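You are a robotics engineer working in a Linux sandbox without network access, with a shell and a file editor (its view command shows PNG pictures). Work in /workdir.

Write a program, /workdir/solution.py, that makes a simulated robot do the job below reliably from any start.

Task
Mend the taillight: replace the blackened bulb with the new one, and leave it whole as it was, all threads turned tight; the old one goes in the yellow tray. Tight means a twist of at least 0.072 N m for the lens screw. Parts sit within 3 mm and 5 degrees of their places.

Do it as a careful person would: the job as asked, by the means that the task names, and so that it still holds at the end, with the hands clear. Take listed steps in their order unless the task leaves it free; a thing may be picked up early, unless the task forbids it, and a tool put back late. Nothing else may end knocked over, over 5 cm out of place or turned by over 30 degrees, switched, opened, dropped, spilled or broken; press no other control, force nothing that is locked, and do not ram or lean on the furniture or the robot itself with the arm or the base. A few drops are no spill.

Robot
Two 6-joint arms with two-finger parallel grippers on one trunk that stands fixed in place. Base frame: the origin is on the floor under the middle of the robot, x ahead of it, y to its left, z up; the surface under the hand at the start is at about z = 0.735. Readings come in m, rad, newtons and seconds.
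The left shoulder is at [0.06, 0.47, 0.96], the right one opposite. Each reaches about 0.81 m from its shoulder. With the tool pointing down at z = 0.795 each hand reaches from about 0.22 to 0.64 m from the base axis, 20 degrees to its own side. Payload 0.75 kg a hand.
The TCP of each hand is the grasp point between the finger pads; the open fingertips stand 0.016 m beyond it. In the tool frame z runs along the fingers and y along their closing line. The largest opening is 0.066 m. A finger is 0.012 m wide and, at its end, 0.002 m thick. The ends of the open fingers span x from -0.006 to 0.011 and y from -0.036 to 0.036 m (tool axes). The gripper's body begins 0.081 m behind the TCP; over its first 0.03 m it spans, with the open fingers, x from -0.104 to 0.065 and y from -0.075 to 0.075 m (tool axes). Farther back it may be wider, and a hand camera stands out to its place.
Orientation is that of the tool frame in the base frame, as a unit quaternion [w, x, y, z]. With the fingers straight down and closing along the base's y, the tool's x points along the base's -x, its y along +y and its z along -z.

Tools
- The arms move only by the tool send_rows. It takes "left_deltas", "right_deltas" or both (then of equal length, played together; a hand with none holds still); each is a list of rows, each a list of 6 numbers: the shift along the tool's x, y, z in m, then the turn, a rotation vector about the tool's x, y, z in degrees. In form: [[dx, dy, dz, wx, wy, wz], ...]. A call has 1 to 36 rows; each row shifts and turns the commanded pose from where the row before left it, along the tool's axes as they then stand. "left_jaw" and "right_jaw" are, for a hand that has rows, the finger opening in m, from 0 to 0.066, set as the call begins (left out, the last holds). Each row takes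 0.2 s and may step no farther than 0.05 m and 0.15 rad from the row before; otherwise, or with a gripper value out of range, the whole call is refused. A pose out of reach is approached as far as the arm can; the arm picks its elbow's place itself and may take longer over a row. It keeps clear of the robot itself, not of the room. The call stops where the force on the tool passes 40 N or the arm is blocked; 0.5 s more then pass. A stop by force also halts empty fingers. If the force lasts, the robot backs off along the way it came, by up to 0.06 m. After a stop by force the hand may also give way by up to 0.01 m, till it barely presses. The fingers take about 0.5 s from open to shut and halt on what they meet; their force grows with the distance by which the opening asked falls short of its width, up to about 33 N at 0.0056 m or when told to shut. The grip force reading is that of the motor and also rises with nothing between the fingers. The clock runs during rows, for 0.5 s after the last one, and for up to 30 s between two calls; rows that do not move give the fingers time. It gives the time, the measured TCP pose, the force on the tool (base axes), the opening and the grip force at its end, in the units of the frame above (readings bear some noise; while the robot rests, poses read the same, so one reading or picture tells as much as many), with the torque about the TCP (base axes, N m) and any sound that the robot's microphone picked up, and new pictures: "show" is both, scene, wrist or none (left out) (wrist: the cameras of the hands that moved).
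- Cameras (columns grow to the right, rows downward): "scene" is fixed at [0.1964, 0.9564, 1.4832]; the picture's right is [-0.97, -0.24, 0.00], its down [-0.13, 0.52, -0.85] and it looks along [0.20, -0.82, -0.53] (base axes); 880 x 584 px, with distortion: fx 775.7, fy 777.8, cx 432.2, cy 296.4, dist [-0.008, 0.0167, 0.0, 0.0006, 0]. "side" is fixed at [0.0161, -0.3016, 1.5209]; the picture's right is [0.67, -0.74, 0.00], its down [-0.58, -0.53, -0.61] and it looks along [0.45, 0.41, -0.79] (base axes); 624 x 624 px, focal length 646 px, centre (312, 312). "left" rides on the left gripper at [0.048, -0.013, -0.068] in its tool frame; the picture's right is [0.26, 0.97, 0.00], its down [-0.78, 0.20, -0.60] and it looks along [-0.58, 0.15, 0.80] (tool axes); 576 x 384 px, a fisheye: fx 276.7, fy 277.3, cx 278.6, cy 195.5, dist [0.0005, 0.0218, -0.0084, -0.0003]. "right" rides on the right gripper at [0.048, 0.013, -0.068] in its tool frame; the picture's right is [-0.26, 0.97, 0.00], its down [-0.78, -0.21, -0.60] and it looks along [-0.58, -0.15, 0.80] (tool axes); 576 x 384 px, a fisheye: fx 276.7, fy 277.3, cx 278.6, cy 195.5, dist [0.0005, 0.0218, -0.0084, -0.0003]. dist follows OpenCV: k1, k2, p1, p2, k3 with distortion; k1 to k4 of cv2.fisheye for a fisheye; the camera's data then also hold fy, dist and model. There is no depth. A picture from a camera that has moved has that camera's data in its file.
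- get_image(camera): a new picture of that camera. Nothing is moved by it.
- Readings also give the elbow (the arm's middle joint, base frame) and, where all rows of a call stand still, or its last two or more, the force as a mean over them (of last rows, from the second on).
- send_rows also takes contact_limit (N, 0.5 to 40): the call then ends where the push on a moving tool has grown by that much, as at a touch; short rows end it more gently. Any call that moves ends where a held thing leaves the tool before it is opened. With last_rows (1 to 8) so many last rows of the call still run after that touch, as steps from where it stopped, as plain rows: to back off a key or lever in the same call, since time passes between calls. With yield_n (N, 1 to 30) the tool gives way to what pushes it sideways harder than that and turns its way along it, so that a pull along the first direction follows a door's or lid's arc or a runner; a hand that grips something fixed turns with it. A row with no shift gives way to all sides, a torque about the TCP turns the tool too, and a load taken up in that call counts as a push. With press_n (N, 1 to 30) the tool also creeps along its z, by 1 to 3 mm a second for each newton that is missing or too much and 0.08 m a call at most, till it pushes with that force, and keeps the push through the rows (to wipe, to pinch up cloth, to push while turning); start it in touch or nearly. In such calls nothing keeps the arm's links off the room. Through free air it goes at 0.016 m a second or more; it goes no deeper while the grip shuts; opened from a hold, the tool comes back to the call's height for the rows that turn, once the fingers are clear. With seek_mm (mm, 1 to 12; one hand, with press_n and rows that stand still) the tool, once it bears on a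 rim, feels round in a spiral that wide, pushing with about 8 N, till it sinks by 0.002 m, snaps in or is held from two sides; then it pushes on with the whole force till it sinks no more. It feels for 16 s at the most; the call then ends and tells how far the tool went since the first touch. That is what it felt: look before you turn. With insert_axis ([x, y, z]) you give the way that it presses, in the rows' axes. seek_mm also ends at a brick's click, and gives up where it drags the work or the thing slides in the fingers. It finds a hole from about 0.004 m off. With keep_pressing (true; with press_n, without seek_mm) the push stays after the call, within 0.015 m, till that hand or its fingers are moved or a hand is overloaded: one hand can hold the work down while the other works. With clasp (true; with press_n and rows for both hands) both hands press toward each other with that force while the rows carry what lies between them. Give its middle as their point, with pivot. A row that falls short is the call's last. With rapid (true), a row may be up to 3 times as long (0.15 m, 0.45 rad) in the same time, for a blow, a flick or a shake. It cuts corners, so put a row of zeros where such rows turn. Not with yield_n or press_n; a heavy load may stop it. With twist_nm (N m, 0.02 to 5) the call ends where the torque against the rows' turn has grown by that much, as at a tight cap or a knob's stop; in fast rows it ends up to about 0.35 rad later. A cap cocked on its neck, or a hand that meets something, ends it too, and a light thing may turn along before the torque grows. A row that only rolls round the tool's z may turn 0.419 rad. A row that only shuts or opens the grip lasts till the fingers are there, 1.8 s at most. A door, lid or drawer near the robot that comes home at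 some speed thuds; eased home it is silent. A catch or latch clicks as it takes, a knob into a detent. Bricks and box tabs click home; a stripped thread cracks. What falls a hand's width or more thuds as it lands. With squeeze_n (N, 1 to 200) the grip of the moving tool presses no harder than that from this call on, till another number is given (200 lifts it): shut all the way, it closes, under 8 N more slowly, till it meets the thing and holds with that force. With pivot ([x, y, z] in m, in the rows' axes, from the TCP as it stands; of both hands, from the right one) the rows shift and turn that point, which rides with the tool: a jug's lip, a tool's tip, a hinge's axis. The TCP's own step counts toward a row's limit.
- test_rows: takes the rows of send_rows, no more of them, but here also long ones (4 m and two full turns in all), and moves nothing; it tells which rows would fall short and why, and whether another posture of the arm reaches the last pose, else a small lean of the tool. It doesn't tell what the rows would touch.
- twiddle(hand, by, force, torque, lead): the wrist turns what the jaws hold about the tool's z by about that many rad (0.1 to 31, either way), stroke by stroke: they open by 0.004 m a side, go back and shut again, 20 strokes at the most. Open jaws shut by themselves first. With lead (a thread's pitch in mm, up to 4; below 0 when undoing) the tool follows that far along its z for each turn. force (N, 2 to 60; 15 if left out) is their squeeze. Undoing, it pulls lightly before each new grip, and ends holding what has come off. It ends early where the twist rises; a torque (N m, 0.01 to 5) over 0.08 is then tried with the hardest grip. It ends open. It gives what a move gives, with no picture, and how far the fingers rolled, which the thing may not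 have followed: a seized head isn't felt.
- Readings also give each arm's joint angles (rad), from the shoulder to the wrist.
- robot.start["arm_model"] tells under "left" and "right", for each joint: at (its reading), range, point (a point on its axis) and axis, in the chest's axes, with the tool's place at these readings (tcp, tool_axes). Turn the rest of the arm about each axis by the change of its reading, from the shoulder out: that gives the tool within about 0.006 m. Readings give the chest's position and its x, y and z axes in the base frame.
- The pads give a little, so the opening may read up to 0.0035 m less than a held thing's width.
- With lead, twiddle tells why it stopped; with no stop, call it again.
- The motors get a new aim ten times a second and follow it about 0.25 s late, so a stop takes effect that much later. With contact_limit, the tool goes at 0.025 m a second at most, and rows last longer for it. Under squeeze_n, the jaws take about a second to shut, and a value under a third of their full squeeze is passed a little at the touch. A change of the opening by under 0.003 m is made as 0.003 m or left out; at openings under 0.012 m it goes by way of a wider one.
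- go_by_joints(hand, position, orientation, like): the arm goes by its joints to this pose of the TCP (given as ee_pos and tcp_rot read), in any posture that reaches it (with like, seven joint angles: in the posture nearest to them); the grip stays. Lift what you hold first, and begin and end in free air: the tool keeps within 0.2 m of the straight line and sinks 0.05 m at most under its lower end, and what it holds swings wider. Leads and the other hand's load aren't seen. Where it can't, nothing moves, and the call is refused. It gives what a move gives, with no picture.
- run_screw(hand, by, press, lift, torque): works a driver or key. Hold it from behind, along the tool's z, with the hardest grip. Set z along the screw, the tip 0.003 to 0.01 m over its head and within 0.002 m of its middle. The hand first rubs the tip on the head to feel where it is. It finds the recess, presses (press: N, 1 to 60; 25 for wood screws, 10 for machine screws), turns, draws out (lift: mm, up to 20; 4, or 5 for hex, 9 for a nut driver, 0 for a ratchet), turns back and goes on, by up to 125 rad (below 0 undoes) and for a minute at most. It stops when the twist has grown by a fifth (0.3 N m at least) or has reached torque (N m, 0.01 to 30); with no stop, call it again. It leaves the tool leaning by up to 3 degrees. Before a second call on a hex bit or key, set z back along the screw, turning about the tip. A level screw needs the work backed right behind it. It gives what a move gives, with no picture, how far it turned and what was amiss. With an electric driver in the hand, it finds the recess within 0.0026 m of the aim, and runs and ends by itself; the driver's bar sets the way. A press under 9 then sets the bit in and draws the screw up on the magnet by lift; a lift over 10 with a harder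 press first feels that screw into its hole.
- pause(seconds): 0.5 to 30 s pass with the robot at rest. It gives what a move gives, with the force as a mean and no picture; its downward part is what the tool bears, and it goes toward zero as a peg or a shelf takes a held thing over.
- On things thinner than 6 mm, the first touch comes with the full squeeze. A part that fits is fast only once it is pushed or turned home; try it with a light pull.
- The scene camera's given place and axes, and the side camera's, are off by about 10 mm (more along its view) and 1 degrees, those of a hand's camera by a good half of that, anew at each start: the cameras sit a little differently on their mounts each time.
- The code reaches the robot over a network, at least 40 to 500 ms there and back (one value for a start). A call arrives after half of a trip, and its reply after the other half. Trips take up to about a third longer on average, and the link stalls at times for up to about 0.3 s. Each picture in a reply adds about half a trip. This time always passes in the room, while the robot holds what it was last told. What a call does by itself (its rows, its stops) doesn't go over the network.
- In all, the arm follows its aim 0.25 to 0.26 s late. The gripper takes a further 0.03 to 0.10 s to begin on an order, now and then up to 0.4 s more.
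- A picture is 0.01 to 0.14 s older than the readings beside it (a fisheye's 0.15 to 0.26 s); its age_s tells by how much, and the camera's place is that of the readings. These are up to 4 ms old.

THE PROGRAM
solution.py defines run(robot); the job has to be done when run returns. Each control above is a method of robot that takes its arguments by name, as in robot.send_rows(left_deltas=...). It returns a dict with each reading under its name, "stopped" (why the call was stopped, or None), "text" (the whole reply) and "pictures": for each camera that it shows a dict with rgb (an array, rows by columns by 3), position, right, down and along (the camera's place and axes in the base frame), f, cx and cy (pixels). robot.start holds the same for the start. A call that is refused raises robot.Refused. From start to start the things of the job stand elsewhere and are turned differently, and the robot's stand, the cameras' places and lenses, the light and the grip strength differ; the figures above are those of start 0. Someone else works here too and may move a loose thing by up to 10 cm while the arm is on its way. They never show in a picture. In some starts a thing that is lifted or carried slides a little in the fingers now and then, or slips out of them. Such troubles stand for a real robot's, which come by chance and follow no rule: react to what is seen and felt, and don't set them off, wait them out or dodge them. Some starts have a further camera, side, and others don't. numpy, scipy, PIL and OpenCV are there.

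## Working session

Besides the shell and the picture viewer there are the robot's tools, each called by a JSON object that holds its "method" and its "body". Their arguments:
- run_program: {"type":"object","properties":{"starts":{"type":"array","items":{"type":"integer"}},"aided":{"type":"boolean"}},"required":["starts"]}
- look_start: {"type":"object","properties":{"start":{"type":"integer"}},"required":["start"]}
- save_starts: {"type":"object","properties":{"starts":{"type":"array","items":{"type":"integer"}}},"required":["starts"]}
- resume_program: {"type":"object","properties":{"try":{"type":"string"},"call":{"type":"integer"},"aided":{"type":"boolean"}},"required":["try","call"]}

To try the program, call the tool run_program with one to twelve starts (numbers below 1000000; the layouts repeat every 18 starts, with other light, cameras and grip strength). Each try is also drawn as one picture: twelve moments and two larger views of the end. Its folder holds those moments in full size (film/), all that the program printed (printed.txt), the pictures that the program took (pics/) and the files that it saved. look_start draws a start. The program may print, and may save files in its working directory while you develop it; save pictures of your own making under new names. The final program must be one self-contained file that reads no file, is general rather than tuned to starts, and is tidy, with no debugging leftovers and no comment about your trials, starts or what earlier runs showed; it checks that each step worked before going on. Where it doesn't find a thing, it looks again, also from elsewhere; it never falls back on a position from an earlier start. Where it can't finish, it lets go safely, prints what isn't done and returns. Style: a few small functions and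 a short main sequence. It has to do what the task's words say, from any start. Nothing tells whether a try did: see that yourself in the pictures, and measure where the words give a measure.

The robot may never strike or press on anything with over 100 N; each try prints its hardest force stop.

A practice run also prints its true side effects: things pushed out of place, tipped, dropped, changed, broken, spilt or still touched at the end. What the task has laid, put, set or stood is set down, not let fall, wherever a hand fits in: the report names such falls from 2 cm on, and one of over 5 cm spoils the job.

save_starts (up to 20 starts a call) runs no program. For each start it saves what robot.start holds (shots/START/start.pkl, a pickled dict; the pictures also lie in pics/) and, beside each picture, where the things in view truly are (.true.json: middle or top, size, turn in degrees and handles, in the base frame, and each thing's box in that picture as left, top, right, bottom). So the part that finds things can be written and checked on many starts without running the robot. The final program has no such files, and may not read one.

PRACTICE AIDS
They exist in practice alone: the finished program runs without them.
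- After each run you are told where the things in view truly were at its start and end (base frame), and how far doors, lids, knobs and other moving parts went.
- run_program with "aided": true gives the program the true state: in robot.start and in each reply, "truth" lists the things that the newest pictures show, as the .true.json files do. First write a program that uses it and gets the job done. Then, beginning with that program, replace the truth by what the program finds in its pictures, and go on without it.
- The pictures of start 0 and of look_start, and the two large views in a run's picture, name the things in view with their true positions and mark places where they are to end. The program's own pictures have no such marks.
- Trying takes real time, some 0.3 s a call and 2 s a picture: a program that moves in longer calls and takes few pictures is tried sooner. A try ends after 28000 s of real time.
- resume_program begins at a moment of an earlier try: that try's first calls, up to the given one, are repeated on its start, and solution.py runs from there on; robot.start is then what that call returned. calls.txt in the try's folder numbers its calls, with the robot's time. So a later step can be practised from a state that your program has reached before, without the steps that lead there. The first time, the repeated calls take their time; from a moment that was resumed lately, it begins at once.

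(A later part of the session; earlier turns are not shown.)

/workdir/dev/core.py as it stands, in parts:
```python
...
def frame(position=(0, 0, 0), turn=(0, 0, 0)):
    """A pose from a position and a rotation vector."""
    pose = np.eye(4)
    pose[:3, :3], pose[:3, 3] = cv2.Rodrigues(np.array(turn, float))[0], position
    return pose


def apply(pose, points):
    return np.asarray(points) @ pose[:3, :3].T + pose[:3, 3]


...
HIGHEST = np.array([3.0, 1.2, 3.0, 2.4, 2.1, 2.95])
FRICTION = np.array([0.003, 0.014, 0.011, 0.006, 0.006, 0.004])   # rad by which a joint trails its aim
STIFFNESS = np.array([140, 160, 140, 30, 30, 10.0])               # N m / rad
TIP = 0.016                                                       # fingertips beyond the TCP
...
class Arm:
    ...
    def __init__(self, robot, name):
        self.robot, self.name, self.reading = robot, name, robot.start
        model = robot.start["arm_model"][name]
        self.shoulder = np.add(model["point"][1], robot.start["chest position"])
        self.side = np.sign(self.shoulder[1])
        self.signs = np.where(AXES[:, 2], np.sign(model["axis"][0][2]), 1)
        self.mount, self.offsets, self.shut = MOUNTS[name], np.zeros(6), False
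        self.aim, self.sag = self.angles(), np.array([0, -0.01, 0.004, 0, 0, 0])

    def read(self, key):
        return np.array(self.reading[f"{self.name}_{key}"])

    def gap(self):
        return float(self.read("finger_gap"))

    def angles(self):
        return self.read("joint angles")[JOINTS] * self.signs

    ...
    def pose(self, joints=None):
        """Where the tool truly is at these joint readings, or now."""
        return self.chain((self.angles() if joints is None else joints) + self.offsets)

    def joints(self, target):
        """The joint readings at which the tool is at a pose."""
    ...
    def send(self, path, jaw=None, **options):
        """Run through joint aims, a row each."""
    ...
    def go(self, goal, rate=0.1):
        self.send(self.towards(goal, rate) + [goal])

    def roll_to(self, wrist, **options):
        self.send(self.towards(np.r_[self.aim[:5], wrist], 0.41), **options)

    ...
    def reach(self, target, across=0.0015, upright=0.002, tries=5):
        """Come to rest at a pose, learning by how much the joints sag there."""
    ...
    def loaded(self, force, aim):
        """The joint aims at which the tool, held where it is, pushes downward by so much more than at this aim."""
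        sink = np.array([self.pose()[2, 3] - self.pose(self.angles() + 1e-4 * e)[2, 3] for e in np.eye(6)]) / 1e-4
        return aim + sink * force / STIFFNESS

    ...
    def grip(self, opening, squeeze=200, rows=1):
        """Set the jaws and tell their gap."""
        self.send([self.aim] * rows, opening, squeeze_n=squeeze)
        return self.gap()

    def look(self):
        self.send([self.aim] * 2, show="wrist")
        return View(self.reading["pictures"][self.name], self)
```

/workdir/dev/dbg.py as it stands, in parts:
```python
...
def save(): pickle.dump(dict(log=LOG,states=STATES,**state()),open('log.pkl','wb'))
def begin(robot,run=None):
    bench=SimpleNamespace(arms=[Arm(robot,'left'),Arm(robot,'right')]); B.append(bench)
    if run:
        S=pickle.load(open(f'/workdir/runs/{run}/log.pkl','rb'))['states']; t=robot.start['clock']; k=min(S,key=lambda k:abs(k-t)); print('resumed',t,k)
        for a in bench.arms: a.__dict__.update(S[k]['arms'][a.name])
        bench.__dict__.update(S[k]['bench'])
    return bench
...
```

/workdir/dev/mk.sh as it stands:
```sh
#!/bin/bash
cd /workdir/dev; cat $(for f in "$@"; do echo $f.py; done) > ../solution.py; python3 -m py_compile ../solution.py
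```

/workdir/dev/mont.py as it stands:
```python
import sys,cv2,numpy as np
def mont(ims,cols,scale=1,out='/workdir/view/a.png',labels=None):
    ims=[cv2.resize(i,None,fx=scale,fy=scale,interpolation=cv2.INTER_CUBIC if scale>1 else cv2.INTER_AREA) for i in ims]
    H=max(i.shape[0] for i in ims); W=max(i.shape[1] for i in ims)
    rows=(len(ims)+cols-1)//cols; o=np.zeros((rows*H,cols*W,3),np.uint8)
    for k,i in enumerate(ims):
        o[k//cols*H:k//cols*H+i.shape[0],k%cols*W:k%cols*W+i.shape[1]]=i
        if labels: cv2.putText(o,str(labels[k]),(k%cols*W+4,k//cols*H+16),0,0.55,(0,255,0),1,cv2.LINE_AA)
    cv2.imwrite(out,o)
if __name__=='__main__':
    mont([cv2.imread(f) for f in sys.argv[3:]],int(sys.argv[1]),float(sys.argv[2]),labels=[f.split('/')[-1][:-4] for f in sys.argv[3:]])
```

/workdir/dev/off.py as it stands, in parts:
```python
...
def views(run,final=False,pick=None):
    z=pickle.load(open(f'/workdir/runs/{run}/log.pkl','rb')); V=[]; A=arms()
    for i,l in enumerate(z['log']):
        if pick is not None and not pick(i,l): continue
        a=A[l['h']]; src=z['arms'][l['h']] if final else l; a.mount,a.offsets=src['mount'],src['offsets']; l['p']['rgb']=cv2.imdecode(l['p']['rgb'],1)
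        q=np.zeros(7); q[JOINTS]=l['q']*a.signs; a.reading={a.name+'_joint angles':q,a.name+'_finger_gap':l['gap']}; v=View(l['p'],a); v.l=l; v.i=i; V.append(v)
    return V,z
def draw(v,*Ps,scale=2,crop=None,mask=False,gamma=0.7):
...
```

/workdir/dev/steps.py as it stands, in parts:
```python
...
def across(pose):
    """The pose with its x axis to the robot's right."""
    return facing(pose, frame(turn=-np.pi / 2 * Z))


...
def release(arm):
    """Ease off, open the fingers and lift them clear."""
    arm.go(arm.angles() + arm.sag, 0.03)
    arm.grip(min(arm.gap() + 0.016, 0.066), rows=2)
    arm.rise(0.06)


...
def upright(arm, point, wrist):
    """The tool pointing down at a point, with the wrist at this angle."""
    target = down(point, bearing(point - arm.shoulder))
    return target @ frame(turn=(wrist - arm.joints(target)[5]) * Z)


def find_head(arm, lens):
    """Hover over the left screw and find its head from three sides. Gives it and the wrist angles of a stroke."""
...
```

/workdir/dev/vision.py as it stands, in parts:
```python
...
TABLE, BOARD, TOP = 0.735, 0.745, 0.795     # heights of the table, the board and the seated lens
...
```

{"method": "run_program", "body": {"starts": [1,6,13,9], "aided": true}}

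```text
start 1: the program ran to its end; ended at 266 s after 159 calls; force stops 0; side effects: none; picture: runs/048_start1/film.png
truly, at the start (base frame, m): taillight body middle [0.406, 0.06, 0.767], turned -76.0 degrees; red tail lens middle [0.413, 0.061, 0.773], turned -76.0 degrees; new bulb middle [0.348, -0.147, 0.754], turned 75.0 degrees; lens screw middle [0.402, 0.106, 0.787], turned -76.0 degrees; lens screw middle [0.423, 0.017, 0.787], turned -76.0 degrees; yellow tray top [0.425, 0.221, 0.749], turned -90.0 degrees; yellow tray middle [0.425, 0.221, 0.76], turned -90.0 degrees; orange cross screwdriver middle [0.272, -0.118, 0.76], turned -90.0 degrees; taillight parts board middle [0.364, 0.022, 0.746], turned -90.0 degrees; taillight leaflet middle [0.719, 0.061, 0.868], turned -101.0 degrees; orange work shirt middle [0.589, 0.495, 0.781], its own corners (two of the hem, then the upper outer ends) [[0.549, 0.535, 0.737], [0.483, 0.46, 0.737], [0.605, 0.435, 0.736], [0.513, 0.601, 0.736]], the middle of its top edge [0.59, 0.497, 0.737], 12% lying open
truly, at the end (base frame, m): taillight body middle [0.336, 0.055, 0.767], turned -80.0 degrees; red tail lens middle [0.342, 0.057, 0.773], turned -80.0 degrees; new bulb middle [0.348, -0.147, 0.754], turned 75.0 degrees; lens screw middle [0.334, 0.102, 0.787], turned -80.0 degrees; lens screw middle [0.351, 0.011, 0.787], turned -80.0 degrees; yellow tray top [0.425, 0.221, 0.749], turned -90.0 degrees; taillight parts board middle [0.364, 0.022, 0.746], turned -90.0 degrees; orange cross screwdriver middle [0.272, -0.118, 0.76], turned -90.0 degrees; yellow tray middle [0.425, 0.221, 0.76], turned -90.0 degrees; taillight leaflet middle [0.719, 0.061, 0.868], turned -101.0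 degrees; orange work shirt middle [0.589, 0.495, 0.781], its own corners (two of the hem, then the upper outer ends) [[0.549, 0.535, 0.737], [0.483, 0.46, 0.737], [0.605, 0.435, 0.736], [0.513, 0.601, 0.736]], the middle of its top edge [0.59, 0.497, 0.737], 12% lying open
452 [0.4163 0.0623 0.7939] -75.3644 [ 0.7566 -0.1192]
take left 0.0551
set [-1.4461  2.118   0.3663] 0.0551
lens left 0.7386 [0.3458 0.0574 0.7937] -78.7697 [-0.3075  0.6614]
lens left 0.7677 [0.3465 0.0572 0.7934] -78.5606 [-0.49    0.3861]
   miss [-1.  7. -1.  1.  0.  3.] err [ 0.5 -0.6  3.4] sag [  1. -26.  -9.  -1.   0.  -2.]
   miss [-1.  0.  2. -2. -5. -1.] err [0.4 0.5 0.7] sag [  1. -23.  -9.  -0.   0.  -1.]
L top 0.05 share 0.97 [ 0.5 -0.5 -1.4] [ 0.4 -0.  -0.1]
   miss [-1. 10. -5.  1. -0. -3.] err [-0.1  0.3  3.7] sag [  1. -23.  -9.  -0.   0.  -1.]
   miss [-1.  3.  2. -2.  4. -1.] err [ 1.6 -1.2  2. ] sag [  1. -18. -11.   1.   0.  -2.]
   miss [-1.  3. -9. -1. -3.  4.] err [-1.5  2.9 -0.9] sag [  0. -17. -10.  -0.   2.  -3.]
   miss [-1. -1.  9.  1. -2. -6.] err [ 1.5 -2.   1.9] sag [ -0. -15. -14.  -0.   0.  -1.]
   miss [-1. -1. -2. -4. -2.  4.] err [ 0.1  1.5 -1. ] sag [ -0. -16. -10.   0.  -1.  -3.]
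L top 0.03 share 0.96 [-0.1 -0.6 -1.1] [ 0.  -0.1 -0.3]
   miss [  3.  -1.   8. -10.   5.   9.] err [ 0.5 -1.8  0.6] sag [ -1. -16. -10.  -1.  -2.  -1.]
   miss [ 3. -1. -3. 12.  4. -6.] err [-0.6  0.4 -1.5] sag [  1. -17.  -6.  -6.   0.   3.]
L PULL 0.05 share 0.95 [ 2.  -0.5 -0.9] [ 0.1 -0.  -0.3]
   miss [ 1. -2.  2.  3.  7.  0.] err [ 1.   0.2 -1.2] sag [  1. -17.  -6.  -6.   0.   3.]
L PULL 0.03 share 0.92 [ 2.3 -0.7 -2.2] [ 0.4  0.1 -0.2]
lens right 0.8217 [0.347  0.0573 0.7936] -78.7135 [ 0.2861 -0.2633]
   miss [ -2.  -8. -13.   8.   5.  -3.] err [-3.8 -4.1 -9.8] sag [  0. -10.   4.   0.   0.   0.]
   miss [ 0. -8. -4. -4.  0.  8.] err [-1.5 -1.5 -5.7] sag [ -1. -13.  -1.   3.   2.  -1.]
   miss [ 1. -3.  1.  1.  0.  4.] err [ 0.5 -0.7 -1.8] sag [ -0. -17.  -3.   1.   2.   3.]
R HOLD 0.05 share 0.84 [-2.   0.2 -1. ] [ 0.1  0.4 -0.5]
   miss [ 0. -3. -4.  2.  1. -2.] err [-0.8 -1.4 -2.9] sag [ -0. -17.  -3.   1.   2.   3.]
   miss [ 0. -3. -1. -2. -1.  4.] err [-0.4 -0.3 -1.5] sag [ -0. -19.  -5.   2.   3.   2.]
R HOLD 0.03 share 0.85 [-0.3  0.  -0.9] [ 0.   0.1 -0.3]
   miss [-0. -0. -0.  1.  2. -3.] err [ 0.2 -0.1 -0.5] sag [ -0. -19.  -5.   2.   3.   2.]
R PIN 0.05 share 0.89 [-1.2  0.4 -0.9] [ 0.1  0.2 -0.4]
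   miss [-0. -3. -2.  1.  1.  0.] err [-0.6 -0.8 -2.7] sag [ -0. -19.  -5.   2.   3.   2.]
   miss [-0. -1. -2.  6.  1. -7.] err [-0.7 -1.  -2. ] sag [ -0. -20.  -6.   2.   3.   2.]
   miss [-0. -1.  0. -4.  1.  7.] err [ 0.2  0.3 -0.4] sag [ -1. -21.  -7.   5.   4.  -1.]
R PIN 0.03 share 0.87 [-1.8  0.2 -1.4] [-0.   0.  -0.3]

start 6: the program ran to its end; ended at 295 s after 157 calls; force stops 0; side effects: none; picture: runs/048_start6/film.png
truly, at the start (base frame, m): taillight body middle [0.351, -0.014, 0.767], turned -103.0 degrees; red tail lens middle [0.358, -0.015, 0.773], turned -103.0 degrees; new bulb middle [0.322, -0.201, 0.754], turned -106.0 degrees; lens screw middle [0.368, 0.029, 0.787], turned -103.0 degrees; lens screw middle [0.347, -0.06, 0.787], turned -103.0 degrees; yellow tray top [0.379, 0.145, 0.749], turned -85.0 degrees; orange cross screwdriver middle [0.26, -0.208, 0.76], turned -85.0 degrees; taillight parts board middle [0.337, -0.06, 0.746], turned -85.0 degrees; yellow tray middle [0.379, 0.145, 0.76], turned -85.0 degrees; taillight leaflet middle [0.669, -0.072, 0.868], turned -107.0 degrees
truly, at the end (base frame, m): taillight body middle [0.257, 0.046, 0.767], turned -89.0 degrees; red tail lens middle [0.263, 0.046, 0.773], turned -89.0 degrees; new bulb middle [0.322, -0.201, 0.754], turned -106.0 degrees; lens screw middle [0.263, 0.092, 0.787], turned -89.0 degrees; lens screw middle [0.264, 0.0, 0.787], turned -89.0 degrees; yellow tray top [0.379, 0.145, 0.749], turned -85.0 degrees; taillight parts board middle [0.337, -0.06, 0.746], turned -85.0 degrees; yellow tray middle [0.379, 0.145, 0.76], turned -85.0 degrees; orange cross screwdriver middle [0.26, -0.208, 0.76], turned -85.0 degrees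; orange work shirt middle [0.539, 0.445, 0.781], its own corners (two of the hem, then the upper outer ends) [[0.499, 0.485, 0.737], [0.433, 0.411, 0.737], [0.555, 0.385, 0.736], [0.463, 0.552, 0.736]], the middle of its top edge [0.54, 0.447, 0.737], 12% lying open; taillight leaflet middle [0.669, -0.072, 0.868], turned -107.0 degrees
 right 0.9561 [  6.716    9.5563 -10.606 ] [ 0.     -0.1781 -0.0735  2.3738  1.4877  1.3053] [0.9366 0.319  0.705  0.7791 1.2635] [ 0.3462 -0.0067] -98.8581
align [-1.5547 -2.8101]
spot [0.275 0.044] home [ 0.3686 -0.0213]
== carry 141.1
lens left 0.6959 [ 0.3684 -0.0204  0.7941] -103.2648 [-1.0302  1.5588]
take left 0.0554
set [-0.5359 -0.6441 -0.0605] 0.0554
lens left 0.7636 [0.2756 0.0437 0.793 ] -89.6605 [-1.1664  1.1799]
lens left 0.6768 [0.2753 0.0432 0.7926] -89.7539 [-1.5737  1.6774]
   miss [ 3. -2.  6. -1. -2.  3.] err [-0.5 -1.6  0.4] sag [  1. -18. -16.  -0.   5.  -1.]
   miss [-1. -2.  4.  4. -0. -6.] err [ 0.3 -0.9 -0.1] sag [  2. -19. -13.  -1.   4.   0.]
L top 0.05 share 0.85 [-0.1  0.3 -1.5] [ 0.3 -1.   0.3]
   miss [-1.  3. -4. -1.  4.  1.] err [0.6 0.5 0.2] sag [  2. -19. -13.  -1.   4.   0.]
L top 0.03 share 0.96 [ 0.5 -0.3 -0.2] [ 0.2 -0.1  0.2]
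   miss [ 0. -0.  7. -3. -2.  3.] err [ 0.9 -1.9  1.8] sag [  2. -19. -13.  -1.   4.   0.]
   miss [ 0. -0.  5.  2.  5.  1.] err [ 1.7 -0.9  0.6] sag [  2. -19. -10.  -3.   3.   2.]
   miss [ 0. -0. -0. -5. -3.  1.] err [-1.1  0.  -0.2] sag [  2. -19.  -7.  -2.   6.   3.]
L PULL 0.05 share 0.97 [ 1.5 -2.2 -1.4] [-0.4  0.4 -0.1]
   miss [ 0.  1. -1.  5. -6. -4.] err [-0.5 -0.5  1.1] sag [  2. -19.  -7.  -2.   6.   3.]
L PULL 0.03 share 0.83 [ 0.7 -1.9 -1.1] [-2.   0.3 -0.1]
lens right 0.7904 [0.2753 0.0437 0.7932] -88.0483 [-1.6466 -0.198 ]
   miss [ -1.  -7. -14.   5.  -2.  -0.] err [-4.5 -5.  -8.2] sag [  0. -10.   4.   0.   0.   0.]
   miss [ -1.  -4.  -4. -11.   5.   9.] err [-0.1 -1.3 -3.3] sag [ -0. -13.  -1.   2.  -1.  -0.]
   miss [-1. -0. -2. -0. -5.  4.] err [-1.6 -0.2 -0.4] sag [ -1. -15.  -4.  -4.   2.   4.]
   miss [ 0. -0. -0.  3.  0. -0.] err [-0.1 -0.3 -0.4] sag [ -1. -15.  -5.  -4.  -0.   6.]
R HOLD 0.05 share 0.84 [-0.3 -0.  -0.6] [ 3.1  0.  -0.9]
   miss [  0.  -4.  -2.  12.   1. -10.] err [-1.2 -1.6 -3.1] sag [ -1. -15.  -5.  -4.  -0.   6.]
   miss [  0.   1.  -1.  17.   3. -14.] err [-0.6 -1.1 -0.7] sag [ -1. -17.  -6.   2.   0.   1.]
R HOLD 0.03 share 0.92 [-0.3 -1.9 -1.1] [ 3.1  0.  -0.8]
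   miss [ 1. -4. -2. -6.  5.  4.] err [ 1.2 -1.1 -2.8] sag [ -1. -17.  -6.   2.   0.   1.]
   miss [ 1.  0. -2.  0. -1.  4.] err [ 0.1 -0.6 -0.4] sag [ -1. -19.  -6.  -1.   3.   3.]
R PIN 0.05 share 0.85 [ 0.6  2.1 -1.5] [ 2.7 -0.  -1.3]
   miss [  1.  -0.   2.  15.  -1. -12.] err [-0.3 -0.3 -0.3] sag [ -1. -19.  -6.  -1.   3.   3.]
R PIN 0.03 share 0.85 [ 0.7  0.8 -0.9] [ 2.9 -0.1 -1.2]

start 13: the program ran to its end; ended at 262 s after 155 calls; force stops 0; side effects: none; picture: runs/048_start13/film.png
truly, at the start (base frame, m): taillight body middle [0.383, 0.029, 0.767], turned -73.0 degrees; red tail lens middle [0.389, 0.031, 0.773], turned -73.0 degrees; new bulb middle [0.563, -0.096, 0.754], turned 5.0 degrees; lens screw middle [0.375, 0.075, 0.787], turned -73.0 degrees; lens screw middle [0.402, -0.013, 0.787], turned -73.0 degrees; yellow tray top [0.474, 0.186, 0.749], turned -84.0 degrees; orange cross screwdriver middle [0.36, -0.168, 0.76], turned -84.0 degrees; taillight parts board middle [0.435, -0.019, 0.746], turned -84.0 degrees; yellow tray middle [0.474, 0.186, 0.76], turned -84.0 degrees
truly, at the end (base frame, m): taillight body middle [0.344, 0.089, 0.767], turned -90.0 degrees; red tail lens middle [0.351, 0.089, 0.773], turned -90.0 degrees; new bulb middle [0.563, -0.096, 0.754], turned 5.0 degrees; lens screw middle [0.351, 0.135, 0.787], turned -90.0 degrees; lens screw middle [0.351, 0.043, 0.787], turned -90.0 degrees; yellow tray top [0.474, 0.186, 0.749], turned -84.0 degrees; taillight parts board middle [0.435, -0.019, 0.746], turned -84.0 degrees; yellow tray middle [0.474, 0.186, 0.76], turned -84.0 degrees; orange cross screwdriver middle [0.36, -0.168, 0.76], turned -84.0 degrees; taillight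 leaflet middle [0.779, 0.036, 0.868], turned -88.0 degrees
8  0.0193]
spot [0.347 0.089] home [0.3845 0.0298]
== carry 129.2
lens left 0.7975 [0.3838 0.0304 0.7943] -73.2597 [0.2317 0.703 ]
take left 0.0553
set [-0.446  -1.294  -0.0006] 0.0553
lens left 0.7911 [0.3467 0.0891 0.7936] -90.3218 [-0.6031  1.4407]
lens left 0.6312 [0.3468 0.0878 0.7946] -90.1869 [ 1.4133 -0.4891]
   miss [-0.  4. -6. -0.  2. -4.] err [-0.6  1.1  0.1] sag [ -0. -24.  -8.   0.  -0.  -1.]
L top 0.05 share 0.97 [-0.1 -0.4 -1. ] [-0.1 -0.5 -0.2]
   miss [-0.  6. -4. -0. -5. -5.] err [-0.9  1.4  1.7] sag [ -0. -24.  -8.   0.  -0.  -1.]
   miss [-0.  4.  7. -0.  2. -0.] err [ 2.1 -2.6  3.6] sag [ -0. -21. -10.  -0.  -3.  -4.]
   miss [-0.  2. -7. -0.  0. -0.] err [-1.3  1.9 -1. ] sag [ -0. -19.  -7.  -0.  -1.  -4.]
   miss [-0.  1. 10. -0. -3. -0.] err [ 1.9 -2.3  2.9] sag [ -1. -18. -10.  -0.  -1.  -4.]
   miss [-0.  1. -4.  2.  2. -2.] err [-0.7  0.7 -0.7] sag [ -1. -18.  -5.  -1.  -3.  -4.]
L top 0.03 share 0.97 [ 0.  -0.3 -0.3] [-0.2 -0.3 -0.3]
   miss [ 2. -2. -2. -6.  5.  7.] err [-1.4  0.6 -2.4] sag [ -1. -18.  -5.  -1.  -3.  -4.]
   miss [ 1. -2. -2.  6. -1. -9.] err [-0.8 -0.3 -0.8] sag [  0. -19.  -6.  -4.  -0.  -1.]
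L PULL 0.05 share 0.96 [ 0.3 -0.3 -1.7] [ 0.1 -0.1 -0.1]
   miss [ 1. -2.  0.  2.  2.  1.] err [-0.1 -0.2 -1.1] sag [  0. -19.  -6.  -4.  -0.  -1.]
L PULL 0.03 share 0.79 [-6.  -7.9  4. ] [-0.7 -0.2 -0.3]
lens right 0.729 [0.3469 0.0868 0.7928] -87.9096 [-2.5841 -1.2993]
   miss [ -4. -15.   0.  16.   5. -11.] err [-2.6 -1.5 -9.8] sag [  0. -10.   4.   0.   0.   0.]
   miss [  5. -11.  -5.  -7.  -4.   6.] err [ 0.1 -3.2 -7.1] sag [ -1. -16.   4.   6.   2.  -4.]
   miss [ 1.  1. -7. -3.  5.  8.] err [ 0.3 -1.8 -1.6] sag [  1. -21.   2.   2.  -0.  -1.]
   miss [ 0.  1. -4. -1. -2.  6.] err [-1.  -0.7 -0.4] sag [  2. -21.  -2.   1.   2.   3.]
R HOLD 0.05 share 0.90 [-0.2  1.  -0.6] [ 1.8  0.1 -1.2]
   miss [-2.  3. -5.  4.  0. -2.] err [-1.9 -0.7 -0.3] sag [  2. -21.  -2.   1.   2.   3.]
   miss [ -2.  -1.  -3. -15.   0.   8.] err [-1.2  0.5 -0.5] sag [  1. -19.  -4.   3.   2.   2.]
R HOLD 0.03 share 0.88 [-1.  -0.5 -0.4] [ 1.8  0.3 -1.3]
   miss [  1.  -3.   4.  13.   3. -16.] err [ 1.  -0.5 -1.9] sag [  1. -19.  -4.   3.   2.   2.]
R PIN 0.05 share 0.85 [-1.8  1.6 -1.3] [ 1.5 -0.2 -1.3]
   miss [ 1. -4. -3.  1.  2.  0.] err [-0.1 -1.5 -3.5] sag [  1. -19.  -4.   3.   2.   2.]
   miss [ 1. -4.  5.  4. -8. -9.] err [-0.6  0.6 -0.3] sag [  1. -21.  -6.   3.   3.   2.]
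R PIN 0.03 share 0.90 [-1.5  1.1 -1. ] [ 1.3  0.1 -1.5]

start 9: the program ran to its end; ended at 252 s after 158 calls; force stops 0; side effects: none; picture: runs/048_start9/film.png
truly, at the start (base frame, m): taillight body middle [0.395, -0.048, 0.767], turned -87.0 degrees; red tail lens middle [0.402, -0.047, 0.773], turned -87.0 degrees; new bulb middle [0.444, -0.183, 0.754], turned -88.0 degrees; lens screw middle [0.399, -0.001, 0.787], turned -87.0 degrees; lens screw middle [0.404, -0.093, 0.787], turned -87.0 degrees; yellow tray top [0.39, 0.113, 0.749], turned -90.0 degrees; yellow tray middle [0.39, 0.113, 0.76], turned -90.0 degrees; orange cross screwdriver middle [0.237, -0.226, 0.76], turned -90.0 degrees; taillight parts board middle [0.329, -0.087, 0.746], turned -90.0 degrees; yellow plug middle [0.559, -0.529, 0.741], turned -90.0 degrees; taillight leaflet middle [0.68, -0.001, 0.868], turned -90.0 degrees; yellow patch lead middle [0.464, -0.565, 0.737]; yellow plug middle [0.559, -0.601, 0.741], turned -90.0 degrees
truly, at the end (base frame, m): taillight body middle [0.263, 0.026, 0.767], turned -91.0 degrees; red tail lens middle [0.269, 0.026, 0.773], turned -91.0 degrees; new bulb middle [0.444, -0.183, 0.754], turned -88.0 degrees; lens screw middle [0.27, 0.072, 0.787], turned -91.0 degrees; lens screw middle [0.268, -0.02, 0.787], turned -91.0 degrees; yellow tray top [0.39, 0.113, 0.749], turned -90.0 degrees; taillight parts board middle [0.329, -0.087, 0.746], turned -90.0 degrees; yellow tray middle [0.39, 0.113, 0.76], turned -90.0 degrees; orange cross screwdriver middle [0.237, -0.226, 0.76], turned -90.0 degrees; orange work shirt middle [0.539, 0.445, 0.781], its own corners (two of the hem, then the upper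 outer ends) [[0.499, 0.485, 0.737], [0.433, 0.411, 0.737], [0.555, 0.385, 0.736], [0.463, 0.552, 0.736]], the middle of its top edge [0.54, 0.447, 0.737], 12% lying open; taillight leaflet middle [0.68, -0.001, 0.868], turned -90.0 degrees
1221]
spot [0.275 0.026] home [ 0.407  -0.0498]
== carry 119.9
lens right 0.913 [ 0.4069 -0.0499  0.7938] -86.6155 [-0.7555 -0.4978]
take right 0.0552
set [-0.2747 -1.2399  0.0777] 0.0552
lens left 0.7826 [0.2736 0.0231 0.7938] -90.3047 [-0.72    1.0641]
lens left 0.7862 [0.2734 0.0226 0.7941] -90.308 [-0.0707  0.4932]
   miss [  1.  -9. -20.  -0.   1.   4.] err [-3.7  6.4 -9.7] sag [  0. -10.   4.   0.   0.   0.]
   miss [ 1. -7. -6. -0. -1. -3.] err [-1.7  2.3 -5. ] sag [  0. -13.  -2.  -0.   0.   1.]
   miss [ 1. -7.  1. -0. -1.  1.] err [-0.7  0.2 -3.2] sag [  1. -17.  -5.  -0.   0.   0.]
   miss [ 1. -2. -1. -0. -1. -1.] err [-0.8  0.3 -1.2] sag [  2. -20.  -4.  -1.  -0.   1.]
L top 0.05 share 0.85 [ 0.3  0.1 -0.7] [ 0.2 -0.  -0. ]
   miss [ 1. -1. -4. -3.  2.  3.] err [-0.5  0.8 -1.5] sag [  2. -20.  -4.  -1.  -0.   1.]
L top 0.03 share 0.99 [ 0.2 -0.2 -0.8] [ 0.1  0.2 -0.1]
   miss [ 2.  1. -2. -8.  4.  5.] err [-1.4  0.8 -1.1] sag [  2. -20.  -4.  -1.  -0.   1.]
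   miss [-1.  1.  3.  6.  5. -4.] err [ 2.2 -0.4  1.1] sag [  3. -20.  -6.  -5.   2.   3.]
   miss [ -1.   1.  -7. -10.  -2.   6.] err [-2.2  2.5 -1.9] sag [  2. -19.  -4.  -2.   4.   1.]
   miss [ -1.   1.   7.  13.  -0. -13.] err [ 3.  -2.3  3.4] sag [  2. -18.  -8.  -7.   3.   4.]
   miss [ -1.   1.  -2. -12.  -3.   8.] err [-1.4  1.  -0.4] sag [  1. -18.  -5.  -1.   3.  -2.]
L PULL 0.05 share 0.97 [ 1.5  0.4 -0.9] [-0.3  0.2 -0.1]
   miss [-0. -4. -2.  8. -2. -7.] err [-0.2  0.6 -2. ] sag [  0. -17.  -6.  -7.   1.   2.]
L PULL 0.03 share 0.88 [ 1.   0.8 -0.4] [-1.5  0.1 -0.1]
lens right 0.8176 [0.2752 0.0245 0.794 ] -90.1056 [-0.3441 -0.8489]
   miss [ 0.  8. -2.  9. -2. -3.] err [-0.5  0.2  3.4] sag [ -2. -25.  -8.  -0.   2.   0.]
   miss [  2.   1.   3.  11.  -1. -14.] err [1.  0.3 1.3] sag [ -2. -21.  -9.   4.   1.  -2.]
R HOLD 0.05 share 0.93 [-0.8  0.9 -1. ] [ 0.8  0.1 -0.8]
   miss [ 2.  1.  2. -2.  2.  1.] err [1.9 0.2 0.9] sag [ -2. -21.  -9.   4.   1.  -2.]
   miss [-2.  1.  2.  9.  2. -8.] err [-0.7  0.6  0.4] sag [ -1. -21.  -8.   3.   2.  -1.]
R HOLD 0.03 share 0.90 [-1.2 -0.4 -1.4] [ 1.5  0.  -0.6]
   miss [-0.  3.  3.  1.  1. -4.] err [0.9 1.2 2.7] sag [ -1. -21.  -8.   3.   2.  -1.]
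   miss [-0. -1. -4. -1. -1.  9.] err [-0.9 -0.9 -1.3] sag [ -1. -19.  -6.   3.   2.  -3.]
R PIN 0.05 share 0.92 [-1.3  0.7 -1.6] [ 0.8 -0.  -0.8]
   miss [-0. -1.  2. -8.  2. 15.] err [ 1.   0.5 -0. ] sag [ -1. -19.  -6.   3.   2.  -3.]
R PIN 0.03 share 0.84 [-3.1  0.9 -1.5] [ 0.8 -0.4 -0.8]
```

```bash
cd /workdir; cd dev; cat > k4.py <<'E'
from off import *
V,z=views('047_start7',pick=lambda i,l:'find_head' in l['tag'] and l['t']>440)
I=[]
for v in V:
    l=across(v.l['light']); p=apply(l,[-0.046,0,0.005]); I.append(draw(v,scale=4,crop=(p,(300,300))))
mont(I,3,1,labels=[v.l['t'] for v in V])
for v in V[::3]: print(v.l['t'],[(t['name'],t['centre'],t['yaw'],t['tilt']) for t in v.l['truth'] if 'screw' in t['name'] and 'lens' in t['name'] or 'red' in t['name']])
E
python3 k4.py; tail -22 ../runs/047_start7/calls.txt | tr '\n' ';'
```

```text
471.5 [('red tail lens', [0.323, 0.037, 0.773], 90.0, 0), ('lens screw', [0.323, -0.008, 0.792], -22.0, 0), ('lens screw', [0.322, 0.083, 0.787], 90.0, 0)]
609.3 [('red tail lens', [0.323, 0.035, 0.773], 90.0, 0), ('lens screw', [0.324, -0.011, 0.792], -26.0, 0), ('lens screw', [0.324, 0.081, 0.792], -55.0, 0)]
670.3 [('red tail lens', [0.323, 0.037, 0.773], 90.0, 0), ('lens screw', [0.322, -0.009, 0.792], -21.0, 0), ('lens screw', [0.323, 0.083, 0.792], 35.0, 0)]
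364 664.1 s send_rows;365 665.1 s send_rows;366 667.0 s go_by_joints;367 668.6 s send_rows;368 669.4 s send_rows;369 670.3 s send_rows;370 671.7 s send_rows;371 672.7 s send_rows;372 674.2 s send_rows;373 675.2 s send_rows;374 677.2 s send_rows;375 678.8 s send_rows;376 679.8 s send_rows;377 683.1 s send_rows;378 684.0 s send_rows;379 685.2 s send_rows;380 686.3 s send_rows;381 687.7 s send_rows;382 688.6 s send_rows;383 690.0 s send_rows;384 691.1 s send_rows;385 693.1 s send_rows;
```

View /workdir/view/a.png

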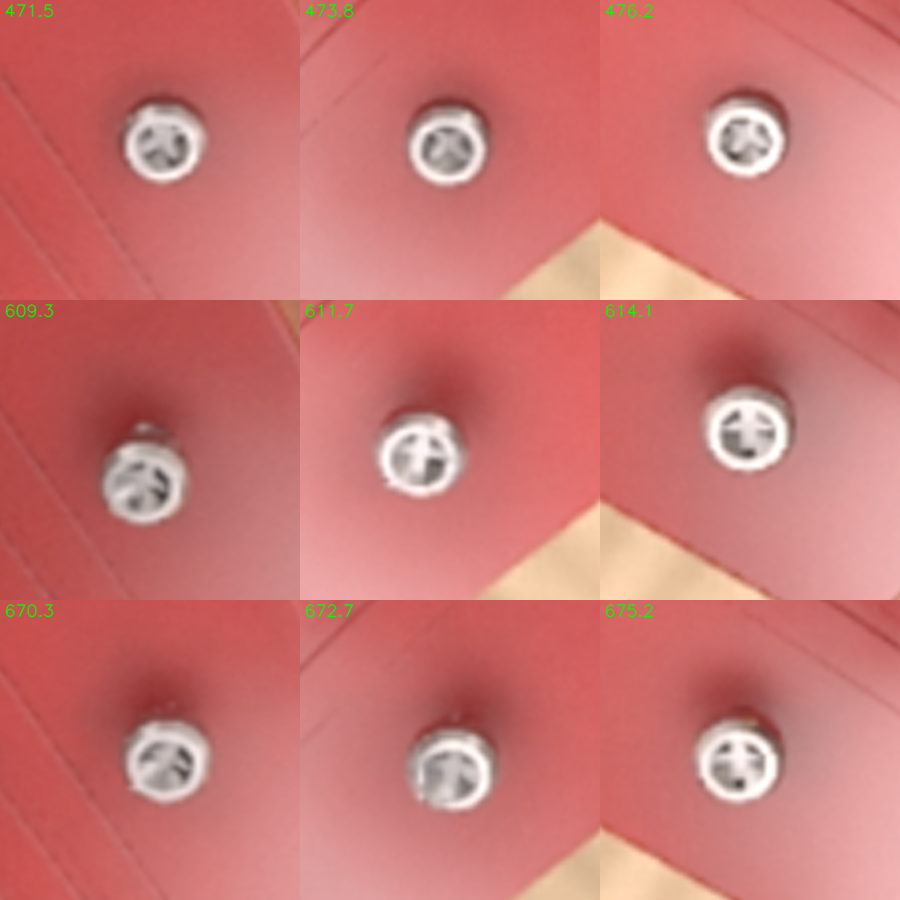

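```bash
cd /workdir/dev; python3 - <<'E'
s=open('core.py').read()
s=s.replace("FRICTION = np.array([0.003, 0.014, 0.011, 0.006, 0.006, 0.004])","FRICTION = np.array([0.003, 0.013, 0.008, 0.004, 0.005, 0.004])")
s=s.replace("np.array([0, -0.01, 0.004, 0, 0, 0])","np.array([0, -0.019, -0.006, 0, 0, 0])")
open('core.py','w').write(s)
E
cat > t11.py <<'E'
def tr(a):
    t=a.reading.get('truth') or []; s=[x for x in t if x['name']=='lens screw' and x['centre'][1]>0.05]; l=[x for x in t if 'red tail' in x['name']]
    return (s[0]['centre'],s[0]['yaw'],s[0]['tilt']) if s else None, l[0]['yaw'] if l else None
def strokes(arm,head,start,end,n,ecc,look=True):
    target = upright(arm, np.r_[head[:2], TOP + TIP], start) @ frame(-ecc * X)
    arm.roll_to(start, jaw=0.018)
    arm.reach(frame(0.004 * Z) @ target, 0.001, 0.002, 6)
    roll = np.outer(np.linspace(0, end - start, int(abs(end - start) / 0.41) + 2), np.eye(6)[5])
    lifted, pressed, eased = (arm.loaded(force, arm.joints(target) + arm.sag) for force in (-3.5, 8, 2))
    arm.send([pressed] * 2)
    for k in range(n):
        arm.send([pressed]*4,0,squeeze_n=200); a=(apply(inv(arm.pose()),head)*1e3).round(1); g0=arm.gap()
        if look and k<2: arm.look()
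        stop=''
        try: arm.send([*(eased + roll)])
        except Trouble as e: stop=str(e)[22:60]
        b=(apply(inv(arm.pose()),head)*1e3).round(1); lag=arm.aim[5]-arm.angles()[5]; g=arm.gap(); mz=arm.read('moment')[2]
        if look or stop: arm.look()
        print(k,a,b,g0,g,'lag %.0f Mz %.2f'%(lag*1e3,mz),tr(arm),stop)
        if stop: arm.grip(0.018); arm.go(np.r_[lifted[:5],arm.aim[5]]); arm.roll_to(lifted[5]); arm.send([pressed]*2)
        else: arm.send([lifted + roll[-1]] * 3 + [*(lifted + roll[::-1])] + [pressed] * 2, 0.018)
    release(arm)
def run(robot):
    bench=begin(robot,'047_start7'); L,R=bench.arms; lens=across(bench.light)
    try:
        L.sag=np.array([0, -0.019, -0.006, 0, 0, 0])
        for ecc in (0.0015,0.0,0.003):
            head,stroke=find_head(L,lens); print('ecc',ecc); strokes(L,head,*stroke[::-1],3,ecc)
        head,stroke=find_head(L,lens); strokes(L,head,*stroke,13,0.001)
        head,stroke=find_head(L,lens); strokes(L,head,*stroke,9,0.001)
        find_head(L,lens)
    except Trouble as e: print('TROUBLE',e)
    finally: save()
E
./mk.sh core vision steps dbg t11; sed -n 358,365p ../runs/047_start7/calls.txt
```

```text
358 655.8 s go_by_joints
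359 657.1 s send_rows
360 658.5 s send_rows
361 659.8 s send_rows
362 661.2 s send_rows
363 662.7 s send_rows
364 664.1 s send_rows
365 665.1 s send_rows
```

{"method": "resume_program", "body": {"try": "047_start7", "call": 364, "aided": true}}

```text
start 7: the program ran to its end; ended at 1043 s after 240 calls; force stops 0; side effects: tail lens is still touched; picture: runs/049_start7/film.png
truly, at the start (base frame, m): taillight body middle [0.414, -0.076, 0.767], turned -125.0 degrees; red tail lens middle [0.419, -0.08, 0.773], turned -125.0 degrees; new bulb middle [0.434, -0.193, 0.754], turned -108.0 degrees; lens screw middle [0.446, -0.042, 0.787], turned -125.0 degrees; lens screw middle [0.393, -0.118, 0.787], turned -125.0 degrees; yellow tray top [0.427, 0.134, 0.749], turned -86.0 degrees; orange cross screwdriver middle [0.298, -0.214, 0.76], turned -86.0 degrees; yellow tray middle [0.427, 0.134, 0.76], turned -86.0 degrees; taillight parts board middle [0.379, -0.069, 0.746], turned -86.0 degrees; yellow patch lead middle [0.514, -0.515, 0.737]; yellow plug middle [0.609, -0.479, 0.741], turned -90.0 degrees; yellow plug middle [0.609, -0.551, 0.741], turned -90.0 degrees
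truly, at the end (base frame, m): taillight body middle [0.327, 0.041, 0.767], turned 91.0 degrees; red tail lens middle [0.321, 0.041, 0.773], turned 90.0 degrees; new bulb middle [0.434, -0.194, 0.754], turned -108.0 degrees; lens screw middle [0.321, -0.005, 0.792], turned -77.0 degrees; lens screw middle [0.32, 0.087, 0.787], turned -2.0 degrees; yellow tray top [0.427, 0.134, 0.749], turned -86.0 degrees; taillight parts board middle [0.38, -0.07, 0.746], turned -86.0 degrees; yellow tray middle [0.427, 0.134, 0.76], turned -86.0 degrees; orange cross screwdriver middle [0.299, -0.215, 0.76], turned -86.0 degrees; taillight leaflet middle [0.738, 0.076, 0.868], turned -79.0 degrees
47 [0.703  0.6818 0.5155]
0 [ 1.4 -0.2  9.1] [-1.   1.5  9.6] 0.0078 0.0078 lag 9 Mz 0.08 (([0.316, 0.089, 0.792], -121.0, 0), 90.0) 
1 [ 1.2 -1.1  9.1] [-0.9  0.3  9.6] 0.0078 0.0078 lag 18 Mz 0.08 (([0.318, 0.088, 0.791], 87.0, 0), 90.0) 
2 [-0.3 -0.2  9.2] [-0.7  0.1  9.2] 0.0078 0.0078 lag 13 Mz 0.08 (([0.318, 0.088, 0.791], -65.0, 0), 90.0) 
3 [ 0.7 -0.9  8.7] [-1.5  1.2  8.7] 0.0078 0.0078 lag 18 Mz 0.10 (([0.318, 0.088, 0.791], 144.0, 0), 90.0) 
4 [ 0.3 -0.3  9.2] [-1.   0.5  9.2] 0.0078 0.0078 lag 15 Mz 0.09 (([0.318, 0.088, 0.79], -10.0, 0), 90.0) 
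5 [ 1.  -0.8  8.7] [-0.8 -0.1  9.2] 0.0078 0.0078 lag 16 Mz 0.07 (([0.318, 0.089, 0.79], -161.0, 0), 91.0) 
6 [ 0.6 -0.   9.6] [-1.5  1.2  8.7] 0.0078 0.0082 lag 16 Mz 0.04 (([0.317, 0.089, 0.79], 46.0, 0), 91.0) 
7 [ 1.6 -1.   8.9] [-2.3  1.2  9.1] 0.0078 0.0078 lag 11 Mz 0.04 (([0.316, 0.089, 0.789], -108.0, 0), 91.0) 
8 [ 1.4 -0.2  9.1] [-2.   1.1  9.6] 0.0078 0.0078 lag 15 Mz 0.08 (([0.316, 0.089, 0.789], 97.0, 0), 91.0) 
9 [-0.4 -0.7  9.2] [-0.7  0.4  9.2] 0.0078 0.0078 lag 9 Mz 0.08 (([0.318, 0.088, 0.788], -57.0, 0), 90.0) 
10 [ 0.8 -1.4  8.7] [-1.4  1.2  8.7] 0.0078 0.0078 lag 13 Mz 0.03 (([0.317, 0.088, 0.788], 150.0, 0), 90.0) 
11 [ 1.7 -0.6  8.9] [-1.9  1.1  9.1] 0.0078 0.0078 lag 11 Mz 0.06 (([0.316, 0.089, 0.788], -3.0, 0), 91.0) 
12 [ 0.3 -0.9  9.1] [-1.5  0.2  9.1] 0.0078 0.0078 lag 11 Mz 0.07 (([0.318, 0.088, 0.787], -154.0, 0), 90.0) 
head [-2.9052  6.2841 -1.4111] 0.1793 [0.7353 0.6846 0.506 ]
0 [ 2.  -0.1 14.9] [-0.9  2.3 15.4] 0.0078 0.0078 lag 10 Mz 0.02 (([0.315, 0.09, 0.787], 54.0, 0), 91.0) 
1 [ 0.9 -0.  14.7] [-1.3  2.6 14.9] 0.0078 0.0078 lag 10 Mz 0.02 (([0.313, 0.09, 0.787], 11.0, 0), 91.0) 
2 [ 1.1  0.5 15.1] [-0.9  3.3 15.6] 0.0078 0.0078 lag 17 Mz 0.06 (([0.313, 0.09, 0.787], 8.0, 0), 91.0) 
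3 [ 1.2  0.1 14.9] [-1.6  3.7 14.9] 0.0078 0.0078 lag 25 Mz 0.12 (([0.313, 0.09, 0.787], 6.0, 0), 91.0) 
4 [-0.4  0.5 15. ] [-0.4  2.1 15. ] 0.0078 0.0078 lag 18 Mz 0.09 (([0.316, 0.089, 0.787], 4.0, 0), 91.0) 
5 [ 0.2 -1.1 15.1] [-1.4  2.6 15.6] 0.0078 0.0078 lag 15 Mz 0.06 (([0.314, 0.09, 0.787], 3.0, 0), 91.0) 
6 [ 0.9  0.5 14.9] [-1.5  2.9 15.4] 0.0078 0.0078 lag 18 Mz 0.09 (([0.314, 0.09, 0.787], 1.0, 0), 91.0) 
7 [ 0.3  0.1 14.5] [-1.1  1.7 14.5] 0.0078 0.0078 lag 15 Mz 0.09 (([0.315, 0.089, 0.787], 0.0, 0), 91.0) 
8 [ 1.3 -0.9 14. ] [-0.9  2.7 14.5] 0.0078 0.0078 lag 13 Mz 0.06 (([0.314, 0.09, 0.787], -1.0, 0), 91.0) 
head [-2.2378  4.9665 -1.0963] 0.1726 [0.7197 0.7046 0.5015]
```

```bash
cd /workdir/runs; cat 049_start7/printed.txt
```

```text
resumed 664.1 664.1
head [1.5091 0.5521 3.9537] 0.0879 [0.7051 0.6148 0.5522]
ecc 0.0015
0 [-0.4  0.7  9.2] [-5.7 -5.4 10.2] 0.0078 0.0 lag 0 Mz 0.03 (([0.319, 0.085, 0.792], 40.0, 0), 91.0) stopped in row 8 (left hand): the held
1 [ 2.1 -0.3 10.7] [-1.7  0.7 10.2] 0.0078 0.0078 lag -15 Mz -0.09 (([0.325, 0.082, 0.792], 40.0, 0), 90.0) 
2 [0.1 0.3 9.9] [-0.9 -0.4  9.9] 0.0078 0.0078 lag -20 Mz -0.10 (([0.323, 0.083, 0.792], 40.0, 0), 90.0) 
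head [0.2636 1.6668 3.0056] 0.2581 [0.6762 0.626  0.5407]
ecc 0.0
0 [-1.8  0.4 10.1] [-6.6 -4.  10.6] 0.0078 0.0 lag 0 Mz 0.03 (([0.324, 0.084, 0.792], 36.0, 0), 90.0) stopped in row 7 (left hand): the held
1 [-0.8 -2.4 12.5] [-0.2 -2.  12.4] 0.0 0.0 lag -8 Mz 0.02 (([0.329, 0.082, 0.792], 38.0, 0), 89.0) 
2 [-0.9 -4.2 11.4] [-0.6 -0.4 12.5] 0.0051 0.0 lag 0 Mz -0.02 (([0.33, 0.081, 0.792], 37.0, 0), 88.0) stopped in row 4 (left hand): the held
head [ 8.498  -0.9622  4.1197] 0.2005 [0.5523 0.5281 0.617 ]
ecc 0.003
0 [1.4 0.7 9.4] [-4.8 -2.2  9.9] 0.0078 0.0 lag 0 Mz 0.04 (([0.327, 0.084, 0.792], 28.0, 0), 89.0) stopped in row 8 (left hand): the held
1 [ 1.1  6.3 10.5] [-4.1  1.  11.8] 0.0 0.0 lag -10 Mz -0.01 (([0.327, 0.084, 0.792], 32.0, 0), 88.0) 
2 [0.6 1.9 9.6] [-0.6  2.7 10.1] 0.0078 0.0 lag 0 Mz 0.01 (([0.322, 0.085, 0.792], 29.0, 0), 90.0) stopped in row 5 (left hand): the held
head [-2.7809  5.3097  4.4185] 0.1147 [0.703  0.6818 0.5155]
0 [ 1.4 -0.2  9.1] [-1.   1.5  9.6] 0.0078 0.0078 lag 9 Mz 0.08 (([0.316, 0.089, 0.792], -121.0, 0), 90.0) 
1 [ 1.2 -1.1  9.1] [-0.9  0.3  9.6] 0.0078 0.0078 lag 18 Mz 0.08 (([0.318, 0.088, 0.791], 87.0, 0), 90.0) 
2 [-0.3 -0.2  9.2] [-0.7  0.1  9.2] 0.0078 0.0078 lag 13 Mz 0.08 (([0.318, 0.088, 0.791], -65.0, 0), 90.0) 
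3 [ 0.7 -0.9  8.7] [-1.5  1.2  8.7] 0.0078 0.0078 lag 18 Mz 0.10 (([0.318, 0.088, 0.791], 144.0, 0), 90.0) 
4 [ 0.3 -0.3  9.2] [-1.   0.5  9.2] 0.0078 0.0078 lag 15 Mz 0.09 (([0.318, 0.088, 0.79], -10.0, 0), 90.0) 
5 [ 1.  -0.8  8.7] [-0.8 -0.1  9.2] 0.0078 0.0078 lag 16 Mz 0.07 (([0.318, 0.089, 0.79], -161.0, 0), 91.0) 
6 [ 0.6 -0.   9.6] [-1.5  1.2  8.7] 0.0078 0.0082 lag 16 Mz 0.04 (([0.317, 0.089, 0.79], 46.0, 0), 91.0) 
7 [ 1.6 -1.   8.9] [-2.3  1.2  9.1] 0.0078 0.0078 lag 11 Mz 0.04 (([0.316, 0.089, 0.789], -108.0, 0), 91.0) 
8 [ 1.4 -0.2  9.1] [-2.   1.1  9.6] 0.0078 0.0078 lag 15 Mz 0.08 (([0.316, 0.089, 0.789], 97.0, 0), 91.0) 
9 [-0.4 -0.7  9.2] [-0.7  0.4  9.2] 0.0078 0.0078 lag 9 Mz 0.08 (([0.318, 0.088, 0.788], -57.0, 0), 90.0) 
10 [ 0.8 -1.4  8.7] [-1.4  1.2  8.7] 0.0078 0.0078 lag 13 Mz 0.03 (([0.317, 0.088, 0.788], 150.0, 0), 90.0) 
11 [ 1.7 -0.6  8.9] [-1.9  1.1  9.1] 0.0078 0.0078 lag 11 Mz 0.06 (([0.316, 0.089, 0.788], -3.0, 0), 91.0) 
12 [ 0.3 -0.9  9.1] [-1.5  0.2  9.1] 0.0078 0.0078 lag 11 Mz 0.07 (([0.318, 0.088, 0.787], -154.0, 0), 90.0) 
head [-2.9052  6.2841 -1.4111] 0.1793 [0.7353 0.6846 0.506 ]
0 [ 2.  -0.1 14.9] [-0.9  2.3 15.4] 0.0078 0.0078 lag 10 Mz 0.02 (([0.315, 0.09, 0.787], 54.0, 0), 91.0) 
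1 [ 0.9 -0.  14.7] [-1.3  2.6 14.9] 0.0078 0.0078 lag 10 Mz 0.02 (([0.313, 0.09, 0.787], 11.0, 0), 91.0) 
2 [ 1.1  0.5 15.1] [-0.9  3.3 15.6] 0.0078 0.0078 lag 17 Mz 0.06 (([0.313, 0.09, 0.787], 8.0, 0), 91.0) 
3 [ 1.2  0.1 14.9] [-1.6  3.7 14.9] 0.0078 0.0078 lag 25 Mz 0.12 (([0.313, 0.09, 0.787], 6.0, 0), 91.0) 
4 [-0.4  0.5 15. ] [-0.4  2.1 15. ] 0.0078 0.0078 lag 18 Mz 0.09 (([0.316, 0.089, 0.787], 4.0, 0), 91.0) 
5 [ 0.2 -1.1 15.1] [-1.4  2.6 15.6] 0.0078 0.0078 lag 15 Mz 0.06 (([0.314, 0.09, 0.787], 3.0, 0), 91.0) 
6 [ 0.9  0.5 14.9] [-1.5  2.9 15.4] 0.0078 0.0078 lag 18 Mz 0.09 (([0.314, 0.09, 0.787], 1.0, 0), 91.0) 
7 [ 0.3  0.1 14.5] [-1.1  1.7 14.5] 0.0078 0.0078 lag 15 Mz 0.09 (([0.315, 0.089, 0.787], 0.0, 0), 91.0) 
8 [ 1.3 -0.9 14. ] [-0.9  2.7 14.5] 0.0078 0.0078 lag 13 Mz 0.06 (([0.314, 0.09, 0.787], -1.0, 0), 91.0) 
head [-2.2378  4.9665 -1.0963] 0.1726 [0.7197 0.7046 0.5015]
```

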